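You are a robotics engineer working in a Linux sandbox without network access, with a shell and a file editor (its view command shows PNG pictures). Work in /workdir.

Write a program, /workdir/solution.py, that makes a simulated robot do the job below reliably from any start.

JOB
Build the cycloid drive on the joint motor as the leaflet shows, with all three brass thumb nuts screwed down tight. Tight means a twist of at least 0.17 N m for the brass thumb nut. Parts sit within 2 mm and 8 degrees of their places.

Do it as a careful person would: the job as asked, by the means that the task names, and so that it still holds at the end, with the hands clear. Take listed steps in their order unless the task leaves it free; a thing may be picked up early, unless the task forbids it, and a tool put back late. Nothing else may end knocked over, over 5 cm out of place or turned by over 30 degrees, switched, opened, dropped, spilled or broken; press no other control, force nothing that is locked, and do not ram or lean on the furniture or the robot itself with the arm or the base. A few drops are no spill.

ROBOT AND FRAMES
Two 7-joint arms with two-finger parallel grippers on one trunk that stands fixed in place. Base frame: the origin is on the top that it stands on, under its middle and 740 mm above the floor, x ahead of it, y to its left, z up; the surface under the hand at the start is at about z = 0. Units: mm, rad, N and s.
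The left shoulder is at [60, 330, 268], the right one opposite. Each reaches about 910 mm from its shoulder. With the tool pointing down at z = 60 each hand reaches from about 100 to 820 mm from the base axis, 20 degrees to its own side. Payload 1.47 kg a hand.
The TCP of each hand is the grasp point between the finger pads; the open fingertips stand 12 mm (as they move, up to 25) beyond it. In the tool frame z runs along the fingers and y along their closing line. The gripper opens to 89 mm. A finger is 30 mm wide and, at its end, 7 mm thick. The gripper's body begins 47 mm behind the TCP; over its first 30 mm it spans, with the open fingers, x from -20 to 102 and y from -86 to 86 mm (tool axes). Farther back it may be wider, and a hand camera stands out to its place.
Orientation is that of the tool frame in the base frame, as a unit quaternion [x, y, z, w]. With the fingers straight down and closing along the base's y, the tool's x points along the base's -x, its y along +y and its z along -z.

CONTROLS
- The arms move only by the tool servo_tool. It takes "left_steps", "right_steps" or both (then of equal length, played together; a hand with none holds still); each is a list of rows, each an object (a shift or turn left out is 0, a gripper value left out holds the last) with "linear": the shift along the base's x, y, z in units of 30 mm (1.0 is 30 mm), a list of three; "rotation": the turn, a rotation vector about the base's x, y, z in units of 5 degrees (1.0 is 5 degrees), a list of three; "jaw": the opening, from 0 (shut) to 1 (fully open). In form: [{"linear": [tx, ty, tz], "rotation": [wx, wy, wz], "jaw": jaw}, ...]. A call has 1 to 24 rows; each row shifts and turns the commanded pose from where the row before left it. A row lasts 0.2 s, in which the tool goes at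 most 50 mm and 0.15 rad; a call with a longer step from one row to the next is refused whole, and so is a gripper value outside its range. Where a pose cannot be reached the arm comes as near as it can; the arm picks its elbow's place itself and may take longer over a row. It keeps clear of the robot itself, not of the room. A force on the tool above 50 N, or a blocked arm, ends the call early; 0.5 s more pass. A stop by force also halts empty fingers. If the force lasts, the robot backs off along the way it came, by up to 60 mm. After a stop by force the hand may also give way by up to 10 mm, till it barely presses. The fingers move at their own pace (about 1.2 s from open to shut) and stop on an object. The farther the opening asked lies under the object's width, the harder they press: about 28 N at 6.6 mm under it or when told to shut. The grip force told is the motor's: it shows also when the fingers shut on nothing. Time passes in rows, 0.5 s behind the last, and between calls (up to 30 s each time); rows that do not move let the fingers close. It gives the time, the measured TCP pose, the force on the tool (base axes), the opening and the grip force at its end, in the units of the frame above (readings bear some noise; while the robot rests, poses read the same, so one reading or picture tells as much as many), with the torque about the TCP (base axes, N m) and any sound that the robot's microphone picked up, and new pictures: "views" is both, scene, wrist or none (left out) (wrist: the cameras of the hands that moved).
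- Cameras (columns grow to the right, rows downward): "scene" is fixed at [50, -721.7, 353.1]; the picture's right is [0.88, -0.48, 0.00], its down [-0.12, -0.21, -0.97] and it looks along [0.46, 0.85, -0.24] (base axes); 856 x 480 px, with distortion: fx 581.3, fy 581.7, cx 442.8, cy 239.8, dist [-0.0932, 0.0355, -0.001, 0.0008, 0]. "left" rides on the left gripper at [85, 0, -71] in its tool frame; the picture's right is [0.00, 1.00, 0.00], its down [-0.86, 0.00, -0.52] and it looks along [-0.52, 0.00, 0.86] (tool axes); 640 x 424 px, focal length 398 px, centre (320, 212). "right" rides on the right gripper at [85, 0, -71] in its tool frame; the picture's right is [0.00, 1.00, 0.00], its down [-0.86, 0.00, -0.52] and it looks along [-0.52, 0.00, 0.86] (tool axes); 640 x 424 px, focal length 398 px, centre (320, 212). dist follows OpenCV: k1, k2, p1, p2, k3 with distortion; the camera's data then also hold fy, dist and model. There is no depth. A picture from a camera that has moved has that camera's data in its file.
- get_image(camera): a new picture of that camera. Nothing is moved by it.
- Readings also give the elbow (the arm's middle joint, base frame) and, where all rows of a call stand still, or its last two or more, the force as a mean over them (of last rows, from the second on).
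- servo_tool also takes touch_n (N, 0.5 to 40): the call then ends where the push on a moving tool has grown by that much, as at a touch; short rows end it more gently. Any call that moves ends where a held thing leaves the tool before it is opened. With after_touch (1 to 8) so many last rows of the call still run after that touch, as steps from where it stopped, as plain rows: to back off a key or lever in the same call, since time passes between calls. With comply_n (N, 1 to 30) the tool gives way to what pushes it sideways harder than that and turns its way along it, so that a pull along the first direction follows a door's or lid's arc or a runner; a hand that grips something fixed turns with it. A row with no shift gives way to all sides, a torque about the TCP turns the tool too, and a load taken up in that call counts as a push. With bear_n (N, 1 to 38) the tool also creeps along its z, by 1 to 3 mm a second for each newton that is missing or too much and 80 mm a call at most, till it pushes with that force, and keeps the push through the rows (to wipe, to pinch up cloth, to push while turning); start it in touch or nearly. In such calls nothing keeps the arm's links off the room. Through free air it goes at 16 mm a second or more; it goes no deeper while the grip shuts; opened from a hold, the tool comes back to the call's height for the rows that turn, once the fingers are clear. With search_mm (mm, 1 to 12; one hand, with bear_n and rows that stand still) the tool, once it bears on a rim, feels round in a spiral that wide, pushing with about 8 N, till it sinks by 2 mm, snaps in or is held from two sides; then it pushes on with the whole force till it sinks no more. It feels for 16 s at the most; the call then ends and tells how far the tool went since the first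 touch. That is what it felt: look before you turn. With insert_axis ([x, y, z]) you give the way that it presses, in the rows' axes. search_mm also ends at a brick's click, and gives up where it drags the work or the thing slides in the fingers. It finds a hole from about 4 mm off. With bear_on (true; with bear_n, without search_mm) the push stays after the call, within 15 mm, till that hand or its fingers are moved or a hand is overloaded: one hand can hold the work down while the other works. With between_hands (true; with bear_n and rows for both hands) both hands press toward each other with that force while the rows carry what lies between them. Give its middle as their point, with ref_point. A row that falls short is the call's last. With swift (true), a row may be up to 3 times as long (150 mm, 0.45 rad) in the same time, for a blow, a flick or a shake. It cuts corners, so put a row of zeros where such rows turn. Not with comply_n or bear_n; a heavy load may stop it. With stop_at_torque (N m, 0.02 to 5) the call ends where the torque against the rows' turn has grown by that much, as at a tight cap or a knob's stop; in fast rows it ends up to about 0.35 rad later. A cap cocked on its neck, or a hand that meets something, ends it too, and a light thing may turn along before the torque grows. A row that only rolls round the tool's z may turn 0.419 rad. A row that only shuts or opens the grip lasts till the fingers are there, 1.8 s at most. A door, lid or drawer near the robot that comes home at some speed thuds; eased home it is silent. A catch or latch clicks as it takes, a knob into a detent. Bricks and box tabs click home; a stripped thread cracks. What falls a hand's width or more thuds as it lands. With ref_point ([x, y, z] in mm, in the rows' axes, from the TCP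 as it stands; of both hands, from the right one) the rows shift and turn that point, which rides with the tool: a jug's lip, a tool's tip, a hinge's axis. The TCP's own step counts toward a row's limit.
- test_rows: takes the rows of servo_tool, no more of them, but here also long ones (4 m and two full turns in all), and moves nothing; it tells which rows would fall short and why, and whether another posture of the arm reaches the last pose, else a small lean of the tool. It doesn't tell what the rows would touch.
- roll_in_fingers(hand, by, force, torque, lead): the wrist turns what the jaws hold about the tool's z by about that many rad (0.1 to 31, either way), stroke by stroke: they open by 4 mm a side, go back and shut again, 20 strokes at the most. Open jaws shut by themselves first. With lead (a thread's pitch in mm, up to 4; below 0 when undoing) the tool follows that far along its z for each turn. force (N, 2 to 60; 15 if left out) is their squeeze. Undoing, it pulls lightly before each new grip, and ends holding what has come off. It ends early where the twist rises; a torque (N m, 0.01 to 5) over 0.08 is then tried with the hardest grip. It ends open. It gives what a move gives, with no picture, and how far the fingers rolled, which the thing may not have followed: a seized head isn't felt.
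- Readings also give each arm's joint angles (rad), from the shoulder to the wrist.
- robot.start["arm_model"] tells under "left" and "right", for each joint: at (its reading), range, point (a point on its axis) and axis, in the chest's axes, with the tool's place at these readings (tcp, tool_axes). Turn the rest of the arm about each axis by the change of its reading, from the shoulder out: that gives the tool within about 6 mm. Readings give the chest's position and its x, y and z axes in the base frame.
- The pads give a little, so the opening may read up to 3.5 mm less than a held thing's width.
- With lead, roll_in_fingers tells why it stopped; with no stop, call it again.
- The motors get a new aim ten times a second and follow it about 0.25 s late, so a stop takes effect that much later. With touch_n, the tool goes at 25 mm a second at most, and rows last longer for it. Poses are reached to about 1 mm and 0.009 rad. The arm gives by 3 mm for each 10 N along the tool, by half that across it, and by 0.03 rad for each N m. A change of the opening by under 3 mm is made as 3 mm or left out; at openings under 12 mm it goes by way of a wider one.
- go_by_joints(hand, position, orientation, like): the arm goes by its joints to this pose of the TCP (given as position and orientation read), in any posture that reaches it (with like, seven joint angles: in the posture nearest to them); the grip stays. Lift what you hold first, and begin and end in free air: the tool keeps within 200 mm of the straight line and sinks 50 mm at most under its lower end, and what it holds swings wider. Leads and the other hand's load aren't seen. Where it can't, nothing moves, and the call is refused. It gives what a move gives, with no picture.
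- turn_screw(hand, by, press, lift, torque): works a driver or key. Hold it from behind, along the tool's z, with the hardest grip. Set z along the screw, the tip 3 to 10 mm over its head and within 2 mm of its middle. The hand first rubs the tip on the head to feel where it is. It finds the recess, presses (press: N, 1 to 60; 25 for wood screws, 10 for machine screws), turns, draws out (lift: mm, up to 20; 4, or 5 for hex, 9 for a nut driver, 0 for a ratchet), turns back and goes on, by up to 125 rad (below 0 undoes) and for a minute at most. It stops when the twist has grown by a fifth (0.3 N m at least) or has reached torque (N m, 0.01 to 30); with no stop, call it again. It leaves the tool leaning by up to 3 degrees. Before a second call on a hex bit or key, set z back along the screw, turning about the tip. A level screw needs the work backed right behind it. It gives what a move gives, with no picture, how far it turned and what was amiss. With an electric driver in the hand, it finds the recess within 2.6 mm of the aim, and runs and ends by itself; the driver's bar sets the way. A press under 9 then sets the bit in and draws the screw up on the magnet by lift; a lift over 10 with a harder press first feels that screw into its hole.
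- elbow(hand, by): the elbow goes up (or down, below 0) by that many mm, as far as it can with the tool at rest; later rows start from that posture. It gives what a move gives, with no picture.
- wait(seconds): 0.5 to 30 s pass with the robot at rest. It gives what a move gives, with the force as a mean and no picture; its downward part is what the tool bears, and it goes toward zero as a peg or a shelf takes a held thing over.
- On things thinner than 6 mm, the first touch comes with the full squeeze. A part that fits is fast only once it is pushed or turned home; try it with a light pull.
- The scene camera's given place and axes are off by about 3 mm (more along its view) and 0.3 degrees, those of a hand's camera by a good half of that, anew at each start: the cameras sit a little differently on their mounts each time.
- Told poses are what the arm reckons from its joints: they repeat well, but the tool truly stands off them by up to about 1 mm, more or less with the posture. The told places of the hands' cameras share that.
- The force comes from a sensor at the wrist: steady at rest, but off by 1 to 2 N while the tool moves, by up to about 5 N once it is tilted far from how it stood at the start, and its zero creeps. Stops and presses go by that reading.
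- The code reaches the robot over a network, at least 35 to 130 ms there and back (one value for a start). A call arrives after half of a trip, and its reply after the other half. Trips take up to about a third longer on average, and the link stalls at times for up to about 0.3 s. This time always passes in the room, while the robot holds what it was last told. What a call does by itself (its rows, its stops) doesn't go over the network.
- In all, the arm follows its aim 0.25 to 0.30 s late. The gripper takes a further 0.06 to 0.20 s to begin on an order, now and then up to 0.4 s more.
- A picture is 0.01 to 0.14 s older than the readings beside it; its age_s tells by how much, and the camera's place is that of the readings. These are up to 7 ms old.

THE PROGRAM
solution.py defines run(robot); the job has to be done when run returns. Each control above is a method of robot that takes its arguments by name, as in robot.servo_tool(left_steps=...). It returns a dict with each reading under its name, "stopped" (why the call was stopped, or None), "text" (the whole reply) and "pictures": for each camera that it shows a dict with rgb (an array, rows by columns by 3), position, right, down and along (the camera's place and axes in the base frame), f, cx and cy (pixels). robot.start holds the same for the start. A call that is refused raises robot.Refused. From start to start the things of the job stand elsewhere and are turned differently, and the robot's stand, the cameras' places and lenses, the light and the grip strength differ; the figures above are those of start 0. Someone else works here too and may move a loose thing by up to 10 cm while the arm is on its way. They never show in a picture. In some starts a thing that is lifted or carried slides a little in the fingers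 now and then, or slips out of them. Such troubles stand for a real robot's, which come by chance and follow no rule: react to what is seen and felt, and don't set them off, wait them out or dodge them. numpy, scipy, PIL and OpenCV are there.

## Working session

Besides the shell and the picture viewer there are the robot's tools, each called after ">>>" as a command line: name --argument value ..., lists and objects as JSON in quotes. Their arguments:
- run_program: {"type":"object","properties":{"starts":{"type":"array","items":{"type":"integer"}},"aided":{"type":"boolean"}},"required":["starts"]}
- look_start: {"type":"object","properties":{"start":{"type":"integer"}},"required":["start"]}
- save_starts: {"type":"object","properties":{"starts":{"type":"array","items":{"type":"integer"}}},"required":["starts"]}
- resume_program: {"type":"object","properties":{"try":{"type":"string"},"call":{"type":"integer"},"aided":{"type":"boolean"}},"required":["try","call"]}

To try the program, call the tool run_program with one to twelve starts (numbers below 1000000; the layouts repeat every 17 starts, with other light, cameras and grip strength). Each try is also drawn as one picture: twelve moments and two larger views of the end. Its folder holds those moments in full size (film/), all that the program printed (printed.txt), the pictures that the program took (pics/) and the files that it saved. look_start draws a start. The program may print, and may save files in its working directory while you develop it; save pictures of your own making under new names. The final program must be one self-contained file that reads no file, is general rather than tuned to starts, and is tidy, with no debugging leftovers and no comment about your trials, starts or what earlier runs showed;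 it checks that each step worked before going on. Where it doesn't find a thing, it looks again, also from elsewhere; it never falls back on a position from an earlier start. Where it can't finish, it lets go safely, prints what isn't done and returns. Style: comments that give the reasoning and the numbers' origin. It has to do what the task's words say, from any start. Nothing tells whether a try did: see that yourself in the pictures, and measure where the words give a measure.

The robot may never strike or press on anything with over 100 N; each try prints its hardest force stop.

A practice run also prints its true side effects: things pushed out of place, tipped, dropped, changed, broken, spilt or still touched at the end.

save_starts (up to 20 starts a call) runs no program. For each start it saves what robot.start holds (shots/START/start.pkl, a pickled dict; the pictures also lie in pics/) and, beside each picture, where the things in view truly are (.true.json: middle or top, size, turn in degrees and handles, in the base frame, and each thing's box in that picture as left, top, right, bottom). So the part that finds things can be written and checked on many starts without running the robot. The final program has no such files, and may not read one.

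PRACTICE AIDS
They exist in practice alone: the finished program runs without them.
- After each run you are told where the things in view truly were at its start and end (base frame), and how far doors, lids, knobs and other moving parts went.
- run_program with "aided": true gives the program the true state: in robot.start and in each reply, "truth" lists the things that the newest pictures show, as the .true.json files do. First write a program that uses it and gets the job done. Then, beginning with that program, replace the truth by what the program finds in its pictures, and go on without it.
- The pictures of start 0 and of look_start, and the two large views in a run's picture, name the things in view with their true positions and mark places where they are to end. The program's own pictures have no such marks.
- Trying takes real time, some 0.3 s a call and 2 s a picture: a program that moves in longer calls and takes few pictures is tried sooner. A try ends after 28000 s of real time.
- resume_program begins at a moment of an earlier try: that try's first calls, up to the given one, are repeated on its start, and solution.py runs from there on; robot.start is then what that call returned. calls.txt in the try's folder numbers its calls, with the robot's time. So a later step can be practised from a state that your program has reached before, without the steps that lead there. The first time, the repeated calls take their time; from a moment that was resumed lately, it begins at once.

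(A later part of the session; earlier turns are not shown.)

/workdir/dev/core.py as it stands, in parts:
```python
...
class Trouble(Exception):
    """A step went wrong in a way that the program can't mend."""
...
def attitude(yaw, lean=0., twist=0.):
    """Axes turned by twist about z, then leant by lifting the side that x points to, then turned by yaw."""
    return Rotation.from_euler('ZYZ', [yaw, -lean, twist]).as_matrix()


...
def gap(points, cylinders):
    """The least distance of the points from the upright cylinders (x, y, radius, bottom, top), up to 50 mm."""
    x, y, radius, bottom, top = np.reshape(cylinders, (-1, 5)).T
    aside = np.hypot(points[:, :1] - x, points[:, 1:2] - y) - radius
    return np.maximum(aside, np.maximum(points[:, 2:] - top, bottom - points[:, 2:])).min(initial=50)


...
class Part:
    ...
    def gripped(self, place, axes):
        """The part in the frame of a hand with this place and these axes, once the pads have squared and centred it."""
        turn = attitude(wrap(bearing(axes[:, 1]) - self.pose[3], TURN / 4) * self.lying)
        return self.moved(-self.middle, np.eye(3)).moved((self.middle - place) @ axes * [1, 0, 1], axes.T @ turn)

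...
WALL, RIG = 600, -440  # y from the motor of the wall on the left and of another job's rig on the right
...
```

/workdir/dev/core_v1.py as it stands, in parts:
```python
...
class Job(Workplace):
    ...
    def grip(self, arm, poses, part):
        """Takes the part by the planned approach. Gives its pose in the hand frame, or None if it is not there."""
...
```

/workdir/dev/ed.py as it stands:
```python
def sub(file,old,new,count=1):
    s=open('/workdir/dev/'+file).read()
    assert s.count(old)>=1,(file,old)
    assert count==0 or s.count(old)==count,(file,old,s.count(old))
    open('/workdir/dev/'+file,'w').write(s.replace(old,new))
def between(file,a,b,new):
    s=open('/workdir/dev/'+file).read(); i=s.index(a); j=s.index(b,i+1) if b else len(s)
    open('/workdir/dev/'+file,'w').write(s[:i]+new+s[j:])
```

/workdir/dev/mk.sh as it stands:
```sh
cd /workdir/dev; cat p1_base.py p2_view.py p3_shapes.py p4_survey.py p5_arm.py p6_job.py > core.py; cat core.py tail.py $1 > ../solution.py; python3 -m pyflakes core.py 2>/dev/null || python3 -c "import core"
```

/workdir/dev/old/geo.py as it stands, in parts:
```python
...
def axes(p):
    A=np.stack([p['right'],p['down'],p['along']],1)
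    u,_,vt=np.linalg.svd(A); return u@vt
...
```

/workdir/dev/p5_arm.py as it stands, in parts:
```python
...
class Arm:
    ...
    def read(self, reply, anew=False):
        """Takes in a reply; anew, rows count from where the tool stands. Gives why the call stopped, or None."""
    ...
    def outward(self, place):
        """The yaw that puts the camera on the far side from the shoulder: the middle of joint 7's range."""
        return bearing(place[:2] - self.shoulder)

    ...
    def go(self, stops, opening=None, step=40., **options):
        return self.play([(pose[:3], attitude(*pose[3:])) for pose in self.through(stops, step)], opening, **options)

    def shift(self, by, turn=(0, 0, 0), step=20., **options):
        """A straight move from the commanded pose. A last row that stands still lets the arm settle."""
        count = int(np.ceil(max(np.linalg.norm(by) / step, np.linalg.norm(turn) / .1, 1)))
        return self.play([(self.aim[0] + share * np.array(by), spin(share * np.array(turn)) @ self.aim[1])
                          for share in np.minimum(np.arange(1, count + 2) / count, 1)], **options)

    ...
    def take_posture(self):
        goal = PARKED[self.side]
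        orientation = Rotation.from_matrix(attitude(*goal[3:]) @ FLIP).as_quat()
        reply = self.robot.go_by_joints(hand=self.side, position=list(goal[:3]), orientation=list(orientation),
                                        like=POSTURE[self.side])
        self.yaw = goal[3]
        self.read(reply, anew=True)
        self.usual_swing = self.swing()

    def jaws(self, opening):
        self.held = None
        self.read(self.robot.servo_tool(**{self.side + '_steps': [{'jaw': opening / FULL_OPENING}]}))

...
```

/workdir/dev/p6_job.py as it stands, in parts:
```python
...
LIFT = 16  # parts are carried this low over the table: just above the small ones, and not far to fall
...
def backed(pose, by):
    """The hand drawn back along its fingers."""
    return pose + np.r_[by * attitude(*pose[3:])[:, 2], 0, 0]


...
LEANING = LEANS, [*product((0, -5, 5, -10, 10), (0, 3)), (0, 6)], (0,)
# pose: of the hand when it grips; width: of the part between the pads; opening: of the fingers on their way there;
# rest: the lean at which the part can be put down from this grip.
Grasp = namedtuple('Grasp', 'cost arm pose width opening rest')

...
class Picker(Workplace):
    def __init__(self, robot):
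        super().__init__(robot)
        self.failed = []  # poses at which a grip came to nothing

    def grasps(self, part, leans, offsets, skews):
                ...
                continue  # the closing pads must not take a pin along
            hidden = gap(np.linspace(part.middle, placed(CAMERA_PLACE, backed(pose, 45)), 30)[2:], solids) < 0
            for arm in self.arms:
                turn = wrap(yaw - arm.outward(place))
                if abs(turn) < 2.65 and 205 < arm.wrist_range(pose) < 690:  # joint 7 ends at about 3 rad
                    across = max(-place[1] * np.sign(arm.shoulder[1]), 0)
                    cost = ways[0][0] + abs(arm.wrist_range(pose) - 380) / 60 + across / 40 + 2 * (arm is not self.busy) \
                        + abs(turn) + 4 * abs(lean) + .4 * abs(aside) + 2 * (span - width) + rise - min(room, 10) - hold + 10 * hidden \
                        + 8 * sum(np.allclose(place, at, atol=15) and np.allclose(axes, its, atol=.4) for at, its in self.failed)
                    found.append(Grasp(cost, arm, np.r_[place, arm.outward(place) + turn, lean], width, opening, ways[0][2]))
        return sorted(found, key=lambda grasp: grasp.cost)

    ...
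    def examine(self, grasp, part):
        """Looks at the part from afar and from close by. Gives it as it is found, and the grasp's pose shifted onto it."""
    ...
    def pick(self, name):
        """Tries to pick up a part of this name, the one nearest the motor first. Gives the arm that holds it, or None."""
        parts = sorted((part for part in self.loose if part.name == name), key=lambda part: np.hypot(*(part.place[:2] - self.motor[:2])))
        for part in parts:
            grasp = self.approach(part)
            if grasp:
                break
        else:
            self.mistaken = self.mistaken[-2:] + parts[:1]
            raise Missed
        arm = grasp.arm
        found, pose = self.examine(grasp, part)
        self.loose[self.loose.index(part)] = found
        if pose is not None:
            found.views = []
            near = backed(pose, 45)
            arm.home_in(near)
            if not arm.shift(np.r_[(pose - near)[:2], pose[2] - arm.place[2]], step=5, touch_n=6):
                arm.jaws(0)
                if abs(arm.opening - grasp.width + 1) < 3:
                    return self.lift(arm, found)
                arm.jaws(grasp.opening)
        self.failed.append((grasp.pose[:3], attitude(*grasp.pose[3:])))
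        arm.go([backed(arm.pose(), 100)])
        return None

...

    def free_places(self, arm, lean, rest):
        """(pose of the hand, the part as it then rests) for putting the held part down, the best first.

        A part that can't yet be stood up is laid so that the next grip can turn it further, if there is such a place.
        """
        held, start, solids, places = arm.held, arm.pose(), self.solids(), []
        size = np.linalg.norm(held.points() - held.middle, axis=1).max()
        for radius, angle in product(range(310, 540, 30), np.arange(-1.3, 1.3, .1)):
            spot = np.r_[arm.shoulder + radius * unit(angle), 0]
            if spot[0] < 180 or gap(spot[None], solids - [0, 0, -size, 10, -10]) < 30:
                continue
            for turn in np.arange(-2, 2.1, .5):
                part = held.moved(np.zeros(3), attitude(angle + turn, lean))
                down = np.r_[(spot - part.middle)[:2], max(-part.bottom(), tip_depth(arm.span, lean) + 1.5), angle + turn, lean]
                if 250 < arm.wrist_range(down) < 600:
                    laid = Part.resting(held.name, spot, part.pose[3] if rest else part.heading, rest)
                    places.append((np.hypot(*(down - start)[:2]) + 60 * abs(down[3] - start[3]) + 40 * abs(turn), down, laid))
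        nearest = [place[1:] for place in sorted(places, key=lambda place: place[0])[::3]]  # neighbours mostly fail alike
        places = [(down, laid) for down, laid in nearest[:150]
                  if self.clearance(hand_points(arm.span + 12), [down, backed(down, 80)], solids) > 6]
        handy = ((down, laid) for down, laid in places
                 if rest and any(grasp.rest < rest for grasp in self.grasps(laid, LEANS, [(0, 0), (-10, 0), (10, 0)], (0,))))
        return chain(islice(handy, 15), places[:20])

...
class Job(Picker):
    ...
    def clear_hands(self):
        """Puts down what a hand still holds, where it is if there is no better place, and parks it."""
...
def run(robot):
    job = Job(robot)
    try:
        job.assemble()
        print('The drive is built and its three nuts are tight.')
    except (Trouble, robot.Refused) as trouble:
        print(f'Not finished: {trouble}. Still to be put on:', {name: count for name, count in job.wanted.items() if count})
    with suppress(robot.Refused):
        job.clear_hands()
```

```bash
cd /workdir/dev; grep -h "touch_n" ../runs/040*/log.txt 2>/dev/null | sed 's/.*\] [0-9.]* //' | cut -c1-70 | sed 's/[0-9.]\+/N/g' | sort | uniq -c | sort -rn | head; ls ../runs | tail -14
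cat > e.py <<'EOF'
from ed import *
f='p6_job.py'
sub(f,"""# pose: of the hand when it grips; width: of the part between the pads; opening: of the fingers on their way there;
# rest: the lean at which the part can be put down from this grip.
Grasp = namedtuple('Grasp', 'cost arm pose width opening rest')""",
"""# pose: of the hand when it grips; width: of the part between the pads; span: the same over its corners, if it lies
# askew; opening: of the fingers on their way there; rest: the lean at which the part can be put down from this grip.
Grasp = namedtuple('Grasp', 'cost arm pose width span opening rest')""")
sub(f,"self.failed = []  # poses at which a grip came to nothing","self.tried = []  # poses gripped at before; a second try at a part is made in another way")
sub(f,"for at, its in self.failed)","for at, its in self.tried)")
sub(f,"arm.outward(place) + turn, lean], width, opening, ways[0][2]))","arm.outward(place) + turn, lean], width, span, opening, ways[0][2]))")
sub(f,"""        arm = grasp.arm
        found, pose = self.examine(grasp, part)""","""        arm = grasp.arm
        self.tried.append((grasp.pose[:3], attitude(*grasp.pose[3:])))
        found, pose = self.examine(grasp, part)""")
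between(f,"                if abs(arm.opening - grasp.width + 1) < 3:","    def free_places(","""                if grasp.width - 4 < arm.opening < grasp.span + 2 and self.lift(grasp, found):
                    return arm
                arm.jaws(grasp.opening)
        arm.go([backed(arm.pose(), 100)])
        return None

    def lift(self, grasp, part):
        \"\"\"Tells whether the part came free.\"\"\"
        arm = grasp.arm
        arm.held, arm.span = part.gripped(arm.place, arm.axes), min(arm.opening, grasp.width)
        # Further out from among the motor's pins or from beside the robot; the hub's pins show from 40 mm up.
        far = part.astray or abs(arm.pose()[4]) > .1 or part.name == 'hub'
        if 'force' in (arm.shift(arm.axes[:, 2] * (45 if far else LIFT), step=5, touch_n=10) or ''):
            return False
        self.loose.remove(part)
        return True

""")
sub(f,"""            if spot[0] < 180 or gap(spot[None], solids - [0, 0, -size, 10, -10]) < 30:
                continue""","""            in_view = 180 < spot[0] < 540 and RIG + 60 < spot[1] - self.motor[1] < WALL - 100  # of the survey
            if not in_view or gap(spot[None], solids - [0, 0, -size, 10, -10]) < 30:
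                continue""")
sub(f,"with suppress(robot.Refused):\n        job.clear_hands()","with suppress(Trouble, robot.Refused):\n        job.clear_hands()")
f='p5_arm.py'
sub(f,"""        self.read(reply, anew=True)
        self.usual_swing""","""        if self.read(reply, anew=True):
            raise Trouble(f'the {self.side} arm was stopped on its way back')
        self.usual_swing""")
EOF
python3 e.py && sh mk.sh && echo built; grep -h "go_by_joints" ../runs/0[34]*/log.txt | sed 's/.*\] [0-9.]* //' | cut -c1-70 | sed 's/[0-9.]\+/N/g' | sort | uniq -c | sort -rn | head -5
```

```text
     56 stopped in row N (left hand): the force on the tool changed by as muc
     39 stopped in row N (right hand): the force on the tool changed by as mu
     22 stopped in row N (left hand): the force on the tool changed by as much
     17 stopped in row N (right hand): the force on the tool changed by as muc
      1 stopped in row N (left hand): the held thing left the tool; the comman
      1 stopped in row N (left hand): the held thing left the tool; the comma
      1 stopped in row N (left hand): the arm was blocked (forearm on somethi
039_start57
039_start58
040_start59
040_start60
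040_start61
040_start62
040_start63
040_start64
040_start65
040_start66
040_start67
040_start68
040_start69
040_start70
built
    771  []
      2 stopped (left hand): the arm was blocked (forearm on something outside
```

>>> run_program --starts '[71,72,73,74,75,76,77,78,79,81,82,84]'

```text
start 71: the program ran to its end; ended at 776 s after 580 calls; force stops 0; side effects: none; picture: runs/041_start71/film.png
truly, at the start (base frame, mm): bronze roller middle [545.0, 185.0, 7.0], turned 163.0 degrees; bronze roller middle [160.0, 367.0, 7.0], turned 73.0 degrees; bronze roller middle [482.0, 257.0, 7.0], turned 147.0 degrees; bronze roller middle [436.0, 323.0, 7.0], turned -34.0 degrees; bronze roller middle [434.0, 76.0, 7.0], turned -107.0 degrees; bronze roller middle [332.0, 140.0, 7.0], turned -89.0 degrees; bronze roller middle [331.0, 278.0, 7.0], turned 176.0 degrees; bronze roller middle [203.0, 150.0, 7.0], turned -6.0 degrees; small bearing middle [462.0, -9.0, 7.0], turned 89.0 degrees; large bearing middle [400.0, -331.0, 5.0], turned -55.0 degrees; lobed disc middle [218.0, -94.0, 9.0], turned 160.0 degrees; output hub middle [264.0, -262.0, 25.0], turned 79.0 degrees; three-armed cover middle [478.0, -127.0, 9.0], turned 100.0 degrees; brass thumb nut middle [507.0, -12.0, 7.0], turned 147.0 degrees; brass thumb nut middle [410.0, 199.0, 7.0], turned -161.0 degrees; brass thumb nut middle [174.0, 201.0, 7.0], turned 103.0 degrees
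truly, at the end (base frame, mm): bronze roller middle [295.0, 30.0, 53.0], turned -115.0 degrees; bronze roller middle [307.0, 2.0, 53.0], turned 88.0 degrees; bronze roller middle [335.0, -10.0, 53.0], turned -69.0 degrees; bronze roller middle [375.0, 30.0, 53.0], turned -114.0 degrees; bronze roller middle [363.0, 59.0, 53.0], turned 158.0 degrees; bronze roller middle [306.0, 58.0, 53.0], turned -94.0 degrees; bronze roller middle [335.0, 70.0, 53.0], turned 16.0 degrees; large bearing middle [400.0, -331.0, 5.0], turned -55.0 degrees; lobed disc middle [337.0, 27.0, 55.0], turned 168.0 degrees; output hub middle [394.0, -233.0, 22.0], turned 43.0 degrees; three-armed cover middle [478.0, -127.0, 9.0], turned 100.0 degrees; brass thumb nut middle [507.0, -12.0, 7.0], turned 147.0 degrees; brass thumb nut middle [410.0, 199.0, 7.0], turned -161.0 degrees; brass thumb nut middle [174.0, 201.0, 7.0], turned 103.0 degrees
Not finished: it found no way there; nothing moved. Still to be put on: {'hub': 1, 'large bearing': 1, 'cover': 1, 'nut': 3}

start 72: the program ran to its end; ended at 1337 s after 634 calls; force stops 0; side effects: none; picture: runs/041_start72/film.png
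truly, at the start (base frame, mm): bronze roller middle [493.0, -87.0, 7.0], turned 83.0 degrees; bronze roller middle [459.0, 246.0, 7.0], turned -134.0 degrees; bronze roller middle [530.0, 175.0, 7.0], turned -61.0 degrees; bronze roller middle [524.0, 136.0, 7.0], turned -28.0 degrees; bronze roller middle [243.0, 232.0, 7.0], turned 103.0 degrees; bronze roller middle [222.0, 302.0, 7.0], turned 145.0 degrees; bronze roller middle [633.0, 230.0, 7.0], turned -45.0 degrees; bronze roller middle [289.0, 250.0, 7.0], turned -132.0 degrees; small bearing middle [522.0, 34.0, 7.0], turned -115.0 degrees; large bearing middle [194.0, -211.0, 5.0], turned -41.0 degrees; lobed disc middle [245.0, 146.0, 9.0], turned 72.0 degrees; output hub middle [238.0, -103.0, 25.0], turned -159.0 degrees; three-armed cover middle [401.0, -148.0, 9.0], turned -87.0 degrees; brass thumb nut middle [371.0, 343.0, 7.0], turned 103.0 degrees; brass thumb nut middle [449.0, 149.0, 7.0], turned 71.0 degrees; brass thumb nut middle [420.0, 260.0, 7.0], turned -174.0 degrees
truly, at the end (base frame, mm): bronze roller middle [375.0, 30.0, 53.0], turned 23.0 degrees; bronze roller middle [295.0, 30.0, 53.0], turned -174.0 degrees; bronze roller middle [363.0, 59.0, 53.0], turned 62.0 degrees; bronze roller middle [335.0, 70.0, 53.0], turned 80.0 degrees; bronze roller middle [335.0, -10.0, 53.0], turned 124.0 degrees; bronze roller middle [363.0, 2.0, 53.0], turned -19.0 degrees; bronze roller middle [306.0, 58.0, 53.0], turned 138.0 degrees; large bearing middle [335.0, 30.0, 74.0], turned -11.0 degrees; lobed disc middle [334.0, 26.0, 55.0], turned 65.0 degrees; output hub middle [335.0, 30.0, 73.0], turned -142.0 degrees; three-armed cover middle [350.0, 30.0, 80.0], turned -90.0 degrees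; brass thumb nut middle [303.0, -25.0, 83.0], turned 28.0 degrees; brass thumb nut middle [398.0, 30.0, 83.0], turned 40.0 degrees; brass thumb nut middle [304.0, 85.0, 83.0], turned 132.0 degrees
The drive is built and its three nuts are tight.

start 73: the program ran to its end; ended at 1494 s after 668 calls; force stops 0; side effects: none; picture: runs/041_start73/film.png
truly, at the start (base frame, mm): bronze roller middle [304.0, 99.0, 7.0], turned -83.0 degrees; bronze roller middle [175.0, 121.0, 7.0], turned -101.0 degrees; bronze roller middle [399.0, 131.0, 7.0], turned -28.0 degrees; bronze roller middle [292.0, 356.0, 7.0], turned -171.0 degrees; bronze roller middle [466.0, -145.0, 7.0], turned 96.0 degrees; bronze roller middle [223.0, -82.0, 7.0], turned -176.0 degrees; bronze roller middle [205.0, 268.0, 7.0], turned 46.0 degrees; bronze roller middle [481.0, 139.0, 7.0], turned 149.0 degrees; small bearing middle [339.0, -343.0, 7.0], turned 41.0 degrees; large bearing middle [510.0, -24.0, 5.0], turned -77.0 degrees; lobed disc middle [204.0, -176.0, 9.0], turned -154.0 degrees; output hub middle [141.0, -12.0, 25.0], turned 56.0 degrees; three-armed cover middle [458.0, -266.0, 9.0], turned -96.0 degrees; brass thumb nut middle [232.0, 114.0, 7.0], turned 88.0 degrees; brass thumb nut middle [150.0, 233.0, 7.0], turned -90.0 degrees; brass thumb nut middle [211.0, 326.0, 7.0], turned -21.0 degrees
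truly, at the end (base frame, mm): bronze roller middle [375.0, -20.0, 53.0], turned -31.0 degrees; bronze roller middle [295.0, -20.0, 53.0], turned -124.0 degrees; bronze roller middle [363.0, -48.0, 53.0], turned -131.0 degrees; bronze roller middle [307.0, 8.0, 53.0], turned 129.0 degrees; bronze roller middle [335.0, -60.0, 53.0], turned 53.0 degrees; large bearing middle [335.0, -20.0, 74.0], turned -175.0 degrees; lobed disc middle [336.0, -21.0, 55.0], turned -90.0 degrees; output hub middle [335.0, -20.0, 73.0], turned 64.0 degrees; three-armed cover middle [350.0, -20.0, 80.0], turned -90.0 degrees; brass thumb nut middle [398.0, -20.0, 83.0], turned 95.0 degrees; brass thumb nut middle [304.0, 35.0, 83.0], turned -119.0 degrees; brass thumb nut middle [303.0, -75.0, 83.0], turned -104.0 degrees; cycloid drive leaflet middle [657.0, -62.0, 133.0], turned -92.0 degrees
The drive is built and its three nuts are tight.

start 74: the program ran to its end; ended at 1385 s after 650 calls; force stops 0; side effects: none; picture: runs/041_start74/film.png
truly, at the start (base frame, mm): bronze roller middle [286.0, 249.0, 7.0], turned 40.0 degrees; bronze roller middle [412.0, 161.0, 7.0], turned 3.0 degrees; bronze roller middle [439.0, 334.0, 7.0], turned 61.0 degrees; bronze roller middle [181.0, 122.0, 7.0], turned -127.0 degrees; bronze roller middle [214.0, -71.0, 7.0], turned 75.0 degrees; bronze roller middle [451.0, -24.0, 7.0], turned 50.0 degrees; bronze roller middle [357.0, 201.0, 7.0], turned -177.0 degrees; bronze roller middle [136.0, 199.0, 7.0], turned 85.0 degrees; small bearing middle [222.0, 50.0, 7.0], turned -180.0 degrees; large bearing middle [161.0, -21.0, 5.0], turned -76.0 degrees; lobed disc middle [238.0, -178.0, 9.0], turned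 -148.0 degrees; output hub middle [442.0, -303.0, 25.0], turned -87.0 degrees; three-armed cover middle [417.0, -183.0, 9.0], turned 15.0 degrees; brass thumb nut middle [570.0, 298.0, 7.0], turned -166.0 degrees; brass thumb nut middle [469.0, 226.0, 7.0], turned 23.0 degrees; brass thumb nut middle [462.0, 29.0, 7.0], turned 148.0 degrees
truly, at the end (base frame, mm): bronze roller middle [364.0, 2.0, 53.0], turned 98.0 degrees; bronze roller middle [295.0, 30.0, 53.0], turned -150.0 degrees; bronze roller middle [375.0, 30.0, 53.0], turned 36.0 degrees; bronze roller middle [307.0, 58.0, 53.0], turned 114.0 degrees; bronze roller middle [335.0, -10.0, 53.0], turned 124.0 degrees; large bearing middle [335.0, 30.0, 74.0], turned -69.0 degrees; lobed disc middle [335.0, 28.0, 55.0], turned -90.0 degrees; output hub middle [335.0, 30.0, 73.0], turned -141.0 degrees; three-armed cover middle [327.0, 43.0, 80.0], turned 30.0 degrees; brass thumb nut middle [303.0, -25.0, 83.0], turned 44.0 degrees; brass thumb nut middle [304.0, 84.0, 83.0], turned -16.0 degrees; brass thumb nut middle [398.0, 30.0, 83.0], turned 129.0 degrees
The drive is built and its three nuts are tight.

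start 75: the program ran to its end; ended at 1304 s after 568 calls; force stops 0; side effects: none; picture: runs/041_start75/film.png
truly, at the start (base frame, mm): bronze roller middle [513.0, 153.0, 7.0], turned 140.0 degrees; bronze roller middle [417.0, 346.0, 7.0], turned 89.0 degrees; bronze roller middle [234.0, 119.0, 7.0], turned 41.0 degrees; bronze roller middle [316.0, 421.0, 7.0], turned 105.0 degrees; bronze roller middle [449.0, 231.0, 7.0], turned -173.0 degrees; bronze roller middle [505.0, 92.0, 7.0], turned -112.0 degrees; small bearing middle [459.0, 20.0, 7.0], turned 28.0 degrees; large bearing middle [382.0, -236.0, 5.0], turned -10.0 degrees; lobed disc middle [501.0, -83.0, 9.0], turned 169.0 degrees; output hub middle [400.0, -108.0, 25.0], turned 35.0 degrees; three-armed cover middle [246.0, -39.0, 9.0], turned -100.0 degrees; brass thumb nut middle [463.0, 287.0, 7.0], turned -166.0 degrees; brass thumb nut middle [505.0, 6.0, 7.0], turned 107.0 degrees; brass thumb nut middle [297.0, 303.0, 7.0], turned 42.0 degrees; cycloid drive leaflet middle [664.0, 130.0, 133.0], turned -90.0 degrees
truly, at the end (base frame, mm): bronze roller middle [307.0, 158.0, 53.0], turned -70.0 degrees; bronze roller middle [363.0, 102.0, 53.0], turned -79.0 degrees; bronze roller middle [375.0, 130.0, 53.0], turned -154.0 degrees; bronze roller middle [335.0, 90.0, 53.0], turned 68.0 degrees; bronze roller middle [363.0, 158.0, 53.0], turned 164.0 degrees; bronze roller middle [295.0, 130.0, 53.0], turned 54.0 degrees; bronze roller middle [335.0, 170.0, 53.0], turned -64.0 degrees; large bearing middle [335.0, 130.0, 74.0], turned -9.0 degrees; lobed disc middle [336.0, 128.0, 55.0], turned -142.0 degrees; output hub middle [335.0, 130.0, 73.0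], turned 63.0 degrees; three-armed cover middle [351.0, 130.0, 80.0], turned -90.0 degrees; brass thumb nut middle [304.0, 184.0, 83.0], turned 140.0 degrees; brass thumb nut middle [304.0, 75.0, 83.0], turned 97.0 degrees; brass thumb nut middle [398.0, 130.0, 83.0], turned -11.0 degrees; cycloid drive leaflet middle [664.0, 130.0, 133.0], turned -90.0 degrees
The drive is built and its three nuts are tight.

start 76: the program ran to its end; ended at 1391 s after 685 calls; force stops 0; side effects: none; picture: runs/041_start76/film.png
truly, at the start (base frame, mm): bronze roller middle [362.0, 112.0, 7.0], turned -8.0 degrees; bronze roller middle [179.0, 27.0, 7.0], turned -47.0 degrees; bronze roller middle [219.0, 186.0, 7.0], turned -169.0 degrees; bronze roller middle [278.0, 171.0, 7.0], turned 146.0 degrees; bronze roller middle [191.0, -46.0, 7.0], turned 39.0 degrees; bronze roller middle [212.0, -7.0, 7.0], turned 81.0 degrees; bronze roller middle [418.0, 314.0, 7.0], turned -123.0 degrees; bronze roller middle [318.0, 129.0, 7.0], turned 51.0 degrees; small bearing middle [480.0, -165.0, 7.0], turned -70.0 degrees; large bearing middle [235.0, -295.0, 5.0], turned 107.0 degrees; lobed disc middle [494.0, -40.0, 9.0], turned -179.0 degrees; output hub middle [123.0, -213.0, 25.0], turned 66.0 degrees; three-armed cover middle [398.0, -293.0, 9.0], turned -36.0 degrees; brass thumb nut middle [377.0, -136.0, 7.0], turned -143.0 degrees; brass thumb nut middle [190.0, 268.0, 7.0], turned 32.0 degrees; brass thumb nut middle [306.0, 225.0, 7.0], turned 3.0 degrees
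truly, at the end (base frame, mm): bronze roller middle [363.0, 8.0, 53.0], turned -23.0 degrees; bronze roller middle [295.0, -20.0, 53.0], turned -54.0 degrees; bronze roller middle [335.0, -60.0, 53.0], turned -147.0 degrees; bronze roller middle [306.0, -48.0, 53.0], turned 93.0 degrees; bronze roller middle [375.0, -20.0, 53.0], turned 80.0 degrees; bronze roller middle [363.0, -49.0, 53.0], turned -100.0 degrees; bronze roller middle [307.0, 8.0, 53.0], turned -9.0 degrees; large bearing middle [335.0, -20.0, 74.0], turned 129.0 degrees; lobed disc middle [336.0, -25.0, 55.0], turned 115.0 degrees; output hub middle [335.0, -20.0, 73.0], turned 63.0 degrees; three-armed cover middle [328.0, -7.0, 80.0], turned 30.0 degrees; brass thumb nut middle [398.0, -20.0, 83.0], turned -91.0 degrees; brass thumb nut middle [303.0, -75.0, 83.0], turned -21.0 degrees; brass thumb nut middle [304.0, 34.0, 83.0], turned -44.0 degrees
The drive is built and its three nuts are tight.

start 77: the program ran to its end; ended at 1472 s after 742 calls; force stops 0; side effects: none; picture: runs/041_start77/film.png
truly, at the start (base frame, mm): bronze roller middle [286.0, -186.0, 7.0], turned -135.0 degrees; bronze roller middle [183.0, 246.0, 7.0], turned 90.0 degrees; bronze roller middle [283.0, 81.0, 7.0], turned 161.0 degrees; bronze roller middle [436.0, 47.0, 7.0], turned -27.0 degrees; bronze roller middle [522.0, -46.0, 7.0], turned 87.0 degrees; bronze roller middle [149.0, 239.0, 7.0], turned -121.0 degrees; bronze roller middle [233.0, 250.0, 7.0], turned -108.0 degrees; bronze roller middle [299.0, 304.0, 7.0], turned -176.0 degrees; small bearing middle [326.0, -372.0, 7.0], turned 36.0 degrees; large bearing middle [215.0, -81.0, 5.0], turned -64.0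 degrees; lobed disc middle [158.0, 38.0, 9.0], turned -93.0 degrees; output hub middle [147.0, -242.0, 25.0], turned 176.0 degrees; three-armed cover middle [421.0, -329.0, 9.0], turned -85.0 degrees; brass thumb nut middle [380.0, 209.0, 7.0], turned 148.0 degrees; brass thumb nut middle [514.0, 38.0, 7.0], turned -135.0 degrees; brass thumb nut middle [460.0, -91.0, 7.0], turned -94.0 degrees
truly, at the end (base frame, mm): bronze roller middle [375.0, -70.0, 53.0], turned -165.0 degrees; bronze roller middle [306.0, -99.0, 53.0], turned 35.0 degrees; bronze roller middle [363.0, -42.0, 53.0], turned -49.0 degrees; bronze roller middle [335.0, -111.0, 53.0], turned -126.0 degrees; bronze roller middle [295.0, -70.0, 53.0], turned -159.0 degrees; bronze roller middle [363.0, -98.0, 53.0], turned 57.0 degrees; large bearing middle [335.0, -70.0, 74.0], turned -169.0 degrees; lobed disc middle [336.0, -73.0, 55.0], turned -142.0 degrees; output hub middle [335.0, -70.0, 73.0], turned -142.0 degrees; three-armed cover middle [350.0, -70.0, 80.0], turned -90.0 degrees; brass thumb nut middle [303.0, -125.0, 83.0], turned 79.0 degrees; brass thumb nut middle [303.0, -16.0, 83.0], turned -145.0 degrees; brass thumb nut middle [398.0, -70.0, 83.0], turned -34.0 degrees
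The drive is built and its three nuts are tight.

start 78: the program ran to its end; ended at 1599 s after 726 calls; force stops 0; side effects: none; picture: runs/041_start78/film.png
truly, at the start (base frame, mm): bronze roller middle [290.0, 248.0, 7.0], turned 171.0 degrees; bronze roller middle [388.0, 290.0, 7.0], turned -88.0 degrees; bronze roller middle [335.0, 340.0, 7.0], turned 146.0 degrees; bronze roller middle [328.0, 465.0, 7.0], turned 103.0 degrees; bronze roller middle [176.0, 21.0, 7.0], turned 165.0 degrees; bronze roller middle [288.0, 315.0, 7.0], turned -143.0 degrees; bronze roller middle [266.0, 200.0, 7.0], turned 15.0 degrees; small bearing middle [230.0, 232.0, 7.0], turned -3.0 degrees; large bearing middle [163.0, -91.0, 5.0], turned -59.0 degrees; lobed disc middle [86.0, -200.0, 9.0], turned -9.0 degrees; output hub middle [439.0, 23.0, 25.0], turned -67.0 degrees; three-armed cover middle [340.0, -152.0, 9.0], turned 34.0 degrees; brass thumb nut middle [457.0, 123.0, 7.0], turned 66.0 degrees; brass thumb nut middle [161.0, 95.0, 7.0], turned -116.0 degrees; brass thumb nut middle [271.0, 372.0, 7.0], turned 150.0 degrees; cycloid drive leaflet middle [609.0, 98.0, 133.0], turned -93.0 degrees
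truly, at the end (base frame, mm): bronze roller middle [285.0, 39.0, 53.0], turned 108.0 degrees; bronze roller middle [314.0, 52.0, 53.0], turned 111.0 degrees; bronze roller middle [314.0, 108.0, 53.0], turned 97.0 degrees; bronze roller middle [245.0, 80.0, 53.0], turned 143.0 degrees; bronze roller middle [325.0, 80.0, 53.0], turned 68.0 degrees; large bearing middle [285.0, 80.0, 74.0], turned -60.0 degrees; lobed disc middle [285.0, 75.0, 55.0], turned 65.0 degrees; output hub middle [285.0, 80.0, 73.0], turned -39.0 degrees; three-armed cover middle [277.0, 93.0, 80.0], turned 30.0 degrees; brass thumb nut middle [254.0, 134.0, 83.0], turned 130.0 degrees; brass thumb nut middle [348.0, 80.0, 83.0], turned 145.0 degrees; brass thumb nut middle [254.0, 25.0, 83.0], turned 51.0 degrees; cycloid drive leaflet middle [609.0, 98.0, 133.0], turned -93.0 degrees
The drive is built and its three nuts are tight.

start 79: the program ran to its end; ended at 1404 s after 612 calls; force stops 0; side effects: none; picture: runs/041_start79/film.png
truly, at the start (base frame, mm): bronze roller middle [364.0, 208.0, 7.0], turned -11.0 degrees; bronze roller middle [210.0, 3.0, 7.0], turned -70.0 degrees; bronze roller middle [453.0, 74.0, 7.0], turned 84.0 degrees; bronze roller middle [388.0, -136.0, 7.0], turned -157.0 degrees; bronze roller middle [433.0, 153.0, 7.0], turned 140.0 degrees; bronze roller middle [272.0, 277.0, 7.0], turned -14.0 degrees; bronze roller middle [405.0, 203.0, 7.0], turned 24.0 degrees; small bearing middle [146.0, 20.0, 7.0], turned 179.0 degrees; large bearing middle [167.0, -57.0, 5.0], turned 150.0 degrees; lobed disc middle [295.0, -185.0, 9.0], turned 78.0 degrees; output hub middle [157.0, -246.0, 25.0], turned 108.0 degrees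; three-armed cover middle [545.0, -267.0, 9.0], turned 19.0 degrees; brass thumb nut middle [351.0, 130.0, 7.0], turned -42.0 degrees; brass thumb nut middle [404.0, 303.0, 7.0], turned -98.0 degrees; brass thumb nut middle [427.0, 256.0, 7.0], turned -38.0 degrees; cycloid drive leaflet middle [630.0, 74.0, 133.0], turned -92.0 degrees
truly, at the end (base frame, mm): bronze roller middle [295.0, -20.0, 53.0], turned -78.0 degrees; bronze roller middle [363.0, 8.0, 53.0], turned -47.0 degrees; bronze roller middle [335.0, 20.0, 53.0], turned -47.0 degrees; bronze roller middle [364.0, -48.0, 53.0], turned 2.0 degrees; bronze roller middle [375.0, -20.0, 53.0], turned 173.0 degrees; bronze roller middle [335.0, -60.0, 53.0], turned -21.0 degrees; large bearing middle [335.0, -20.0, 74.0], turned 128.0 degrees; lobed disc middle [335.0, -24.0, 55.0], turned 117.0 degrees; output hub middle [335.0, -20.0, 73.0], turned 116.0 degrees; three-armed cover middle [328.0, -7.0, 80.0], turned 30.0 degrees; brass thumb nut middle [398.0, -20.0, 83.0], turned -80.0 degrees; brass thumb nut middle [303.0, -75.0, 83.0], turned 176.0 degrees; brass thumb nut middle [304.0, 34.0, 83.0], turned -115.0 degrees; cycloid drive leaflet middle [630.0, 74.0, 133.0], turned -92.0 degrees
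The drive is built and its three nuts are tight.

start 81: the program ran to its end; ended at 1374 s after 733 calls; force stops 0; side effects: none; picture: runs/041_start81/film.png
truly, at the start (base frame, mm): bronze roller middle [229.0, 239.0, 7.0], turned 33.0 degrees; bronze roller middle [406.0, -196.0, 7.0], turned -73.0 degrees; bronze roller middle [397.0, 27.0, 7.0], turned -38.0 degrees; bronze roller middle [442.0, 121.0, 7.0], turned 74.0 degrees; bronze roller middle [226.0, -145.0, 7.0], turned 162.0 degrees; bronze roller middle [305.0, 168.0, 7.0], turned -155.0 degrees; bronze roller middle [345.0, 205.0, 7.0], turned 18.0 degrees; bronze roller middle [125.0, 135.0, 7.0], turned 129.0 degrees; small bearing middle [152.0, 3.0, 7.0], turned -133.0 degrees; large bearing middle [253.0, 50.0, 5.0], turned -134.0 degrees; lobed disc middle [487.0, -63.0, 9.0], turned 62.0 degrees; output hub middle [495.0, -290.0, 25.0], turned -57.0 degrees; three-armed cover middle [286.0, -241.0, 9.0], turned -174.0 degrees; brass thumb nut middle [157.0, 58.0, 7.0], turned 35.0 degrees; brass thumb nut middle [299.0, 227.0, 7.0], turned 91.0 degrees; brass thumb nut middle [447.0, 304.0, 7.0], turned 85.0 degrees
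truly, at the end (base frame, mm): bronze roller middle [363.0, -99.0, 53.0], turned -62.0 degrees; bronze roller middle [375.0, -70.0, 53.0], turned -113.0 degrees; bronze roller middle [307.0, -42.0, 53.0], turned 0.0 degrees; bronze roller middle [364.0, -42.0, 53.0], turned -146.0 degrees; bronze roller middle [295.0, -70.0, 53.0], turned 152.0 degrees; bronze roller middle [307.0, -98.0, 53.0], turned -27.0 degrees; bronze roller middle [335.0, -110.0, 53.0], turned 157.0 degrees; large bearing middle [335.0, -70.0, 74.0], turned -164.0 degrees; lobed disc middle [335.0, -74.0, 55.0], turned 116.0 degrees; output hub middle [335.0, -70.0, 73.0], turned 13.0 degrees; three-armed cover middle [327.0, -83.0, 80.0], turned 150.0 degrees; brass thumb nut middle [398.0, -70.0, 83.0], turned -26.0 degrees; brass thumb nut middle [304.0, -15.0, 83.0], turned 44.0 degrees; brass thumb nut middle [303.0, -125.0, 83.0], turned -14.0 degrees
The drive is built and its three nuts are tight.

start 82: the program ran to its end; ended at 1602 s after 801 calls; force stops 0; side effects: none; picture: runs/041_start82/film.png
truly, at the start (base frame, mm): bronze roller middle [480.0, 116.0, 7.0], turned -147.0 degrees; bronze roller middle [128.0, 241.0, 7.0], turned 34.0 degrees; bronze roller middle [150.0, -46.0, 7.0], turned -59.0 degrees; bronze roller middle [249.0, 259.0, 7.0], turned 40.0 degrees; bronze roller middle [177.0, 237.0, 7.0], turned 52.0 degrees; bronze roller middle [201.0, -127.0, 7.0], turned -84.0 degrees; bronze roller middle [203.0, 84.0, 7.0], turned 100.0 degrees; bronze roller middle [363.0, 223.0, 7.0], turned 51.0 degrees; small bearing middle [167.0, 10.0, 7.0], turned 27.0 degrees; large bearing middle [187.0, -345.0, 5.0], turned 75.0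 degrees; lobed disc middle [83.0, -140.0, 9.0], turned -91.0 degrees; output hub middle [350.0, -266.0, 25.0], turned -111.0 degrees; three-armed cover middle [414.0, -65.0, 9.0], turned 61.0 degrees; brass thumb nut middle [385.0, 88.0, 7.0], turned -84.0 degrees; brass thumb nut middle [318.0, 262.0, 7.0], turned 69.0 degrees; brass thumb nut middle [242.0, 132.0, 7.0], turned -153.0 degrees
truly, at the end (base frame, mm): bronze roller middle [256.0, -42.0, 53.0], turned 92.0 degrees; bronze roller middle [313.0, -99.0, 53.0], turned -79.0 degrees; bronze roller middle [285.0, -30.0, 53.0], turned -48.0 degrees; bronze roller middle [285.0, -110.0, 53.0], turned 33.0 degrees; bronze roller middle [257.0, -99.0, 53.0], turned 30.0 degrees; bronze roller middle [325.0, -70.0, 53.0], turned 141.0 degrees; bronze roller middle [313.0, -42.0, 53.0], turned 78.0 degrees; bronze roller middle [245.0, -70.0, 53.0], turned -16.0 degrees; large bearing middle [285.0, -70.0, 74.0], turned 128.0 degrees; lobed disc middle [286.0, -72.0, 55.0], turned -142.0 degrees; output hub middle [285.0, -70.0, 73.0], turned -90.0 degrees; three-armed cover middle [277.0, -57.0, 80.0], turned 30.0 degrees; brass thumb nut middle [348.0, -70.0, 83.0], turned -131.0 degrees; brass thumb nut middle [253.0, -125.0, 83.0], turned -9.0 degrees; brass thumb nut middle [253.0, -16.0, 83.0], turned 168.0 degrees; cycloid drive leaflet middle [614.0, -136.0, 133.0], turned -89.0 degrees
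The drive is built and its three nuts are tight.

start 84: the program ran to its end; ended at 1381 s after 630 calls; force stops 0; side effects: none; picture: runs/041_start84/film.png
truly, at the start (base frame, mm): bronze roller middle [409.0, 46.0, 7.0], turned 67.0 degrees; bronze roller middle [246.0, 265.0, 7.0], turned 33.0 degrees; bronze roller middle [365.0, 129.0, 7.0], turned 121.0 degrees; bronze roller middle [400.0, 123.0, 7.0], turned -152.0 degrees; bronze roller middle [293.0, 108.0, 7.0], turned 3.0 degrees; bronze roller middle [373.0, 53.0, 7.0], turned 10.0 degrees; bronze roller middle [201.0, 16.0, 7.0], turned 90.0 degrees; bronze roller middle [520.0, 43.0, 7.0], turned -154.0 degrees; small bearing middle [206.0, -135.0, 7.0], turned -44.0 degrees; large bearing middle [179.0, -239.0, 5.0], turned 169.0 degrees; lobed disc middle [329.0, -267.0, 9.0], turned -43.0 degrees; output hub middle [508.0, -76.0, 25.0], turned -37.0 degrees; three-armed cover middle [476.0, -285.0, 9.0], turned -98.0 degrees; brass thumb nut middle [148.0, -39.0, 7.0], turned -5.0 degrees; brass thumb nut middle [341.0, 211.0, 7.0], turned 142.0 degrees; brass thumb nut middle [421.0, 242.0, 7.0], turned 160.0 degrees
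truly, at the end (base frame, mm): bronze roller middle [364.0, -42.0, 53.0], turned 60.0 degrees; bronze roller middle [363.0, -98.0, 53.0], turned -80.0 degrees; bronze roller middle [295.0, -70.0, 53.0], turned 69.0 degrees; bronze roller middle [307.0, -42.0, 53.0], turned -57.0 degrees; bronze roller middle [375.0, -70.0, 53.0], turned 41.0 degrees; bronze roller middle [335.0, -111.0, 53.0], turned -34.0 degrees; large bearing middle [335.0, -70.0, 74.0], turned 131.0 degrees; lobed disc middle [334.0, -74.0, 55.0], turned 13.0 degrees; output hub middle [335.0, -70.0, 73.0], turned 64.0 degrees; three-armed cover middle [351.0, -70.0, 80.0], turned -90.0 degrees; brass thumb nut middle [398.0, -70.0, 83.0], turned -65.0 degrees; brass thumb nut middle [303.0, -16.0, 83.0], turned 98.0 degrees; brass thumb nut middle [303.0, -125.0, 83.0], turned -126.0 degrees
The drive is built and its three nuts are tight.
```

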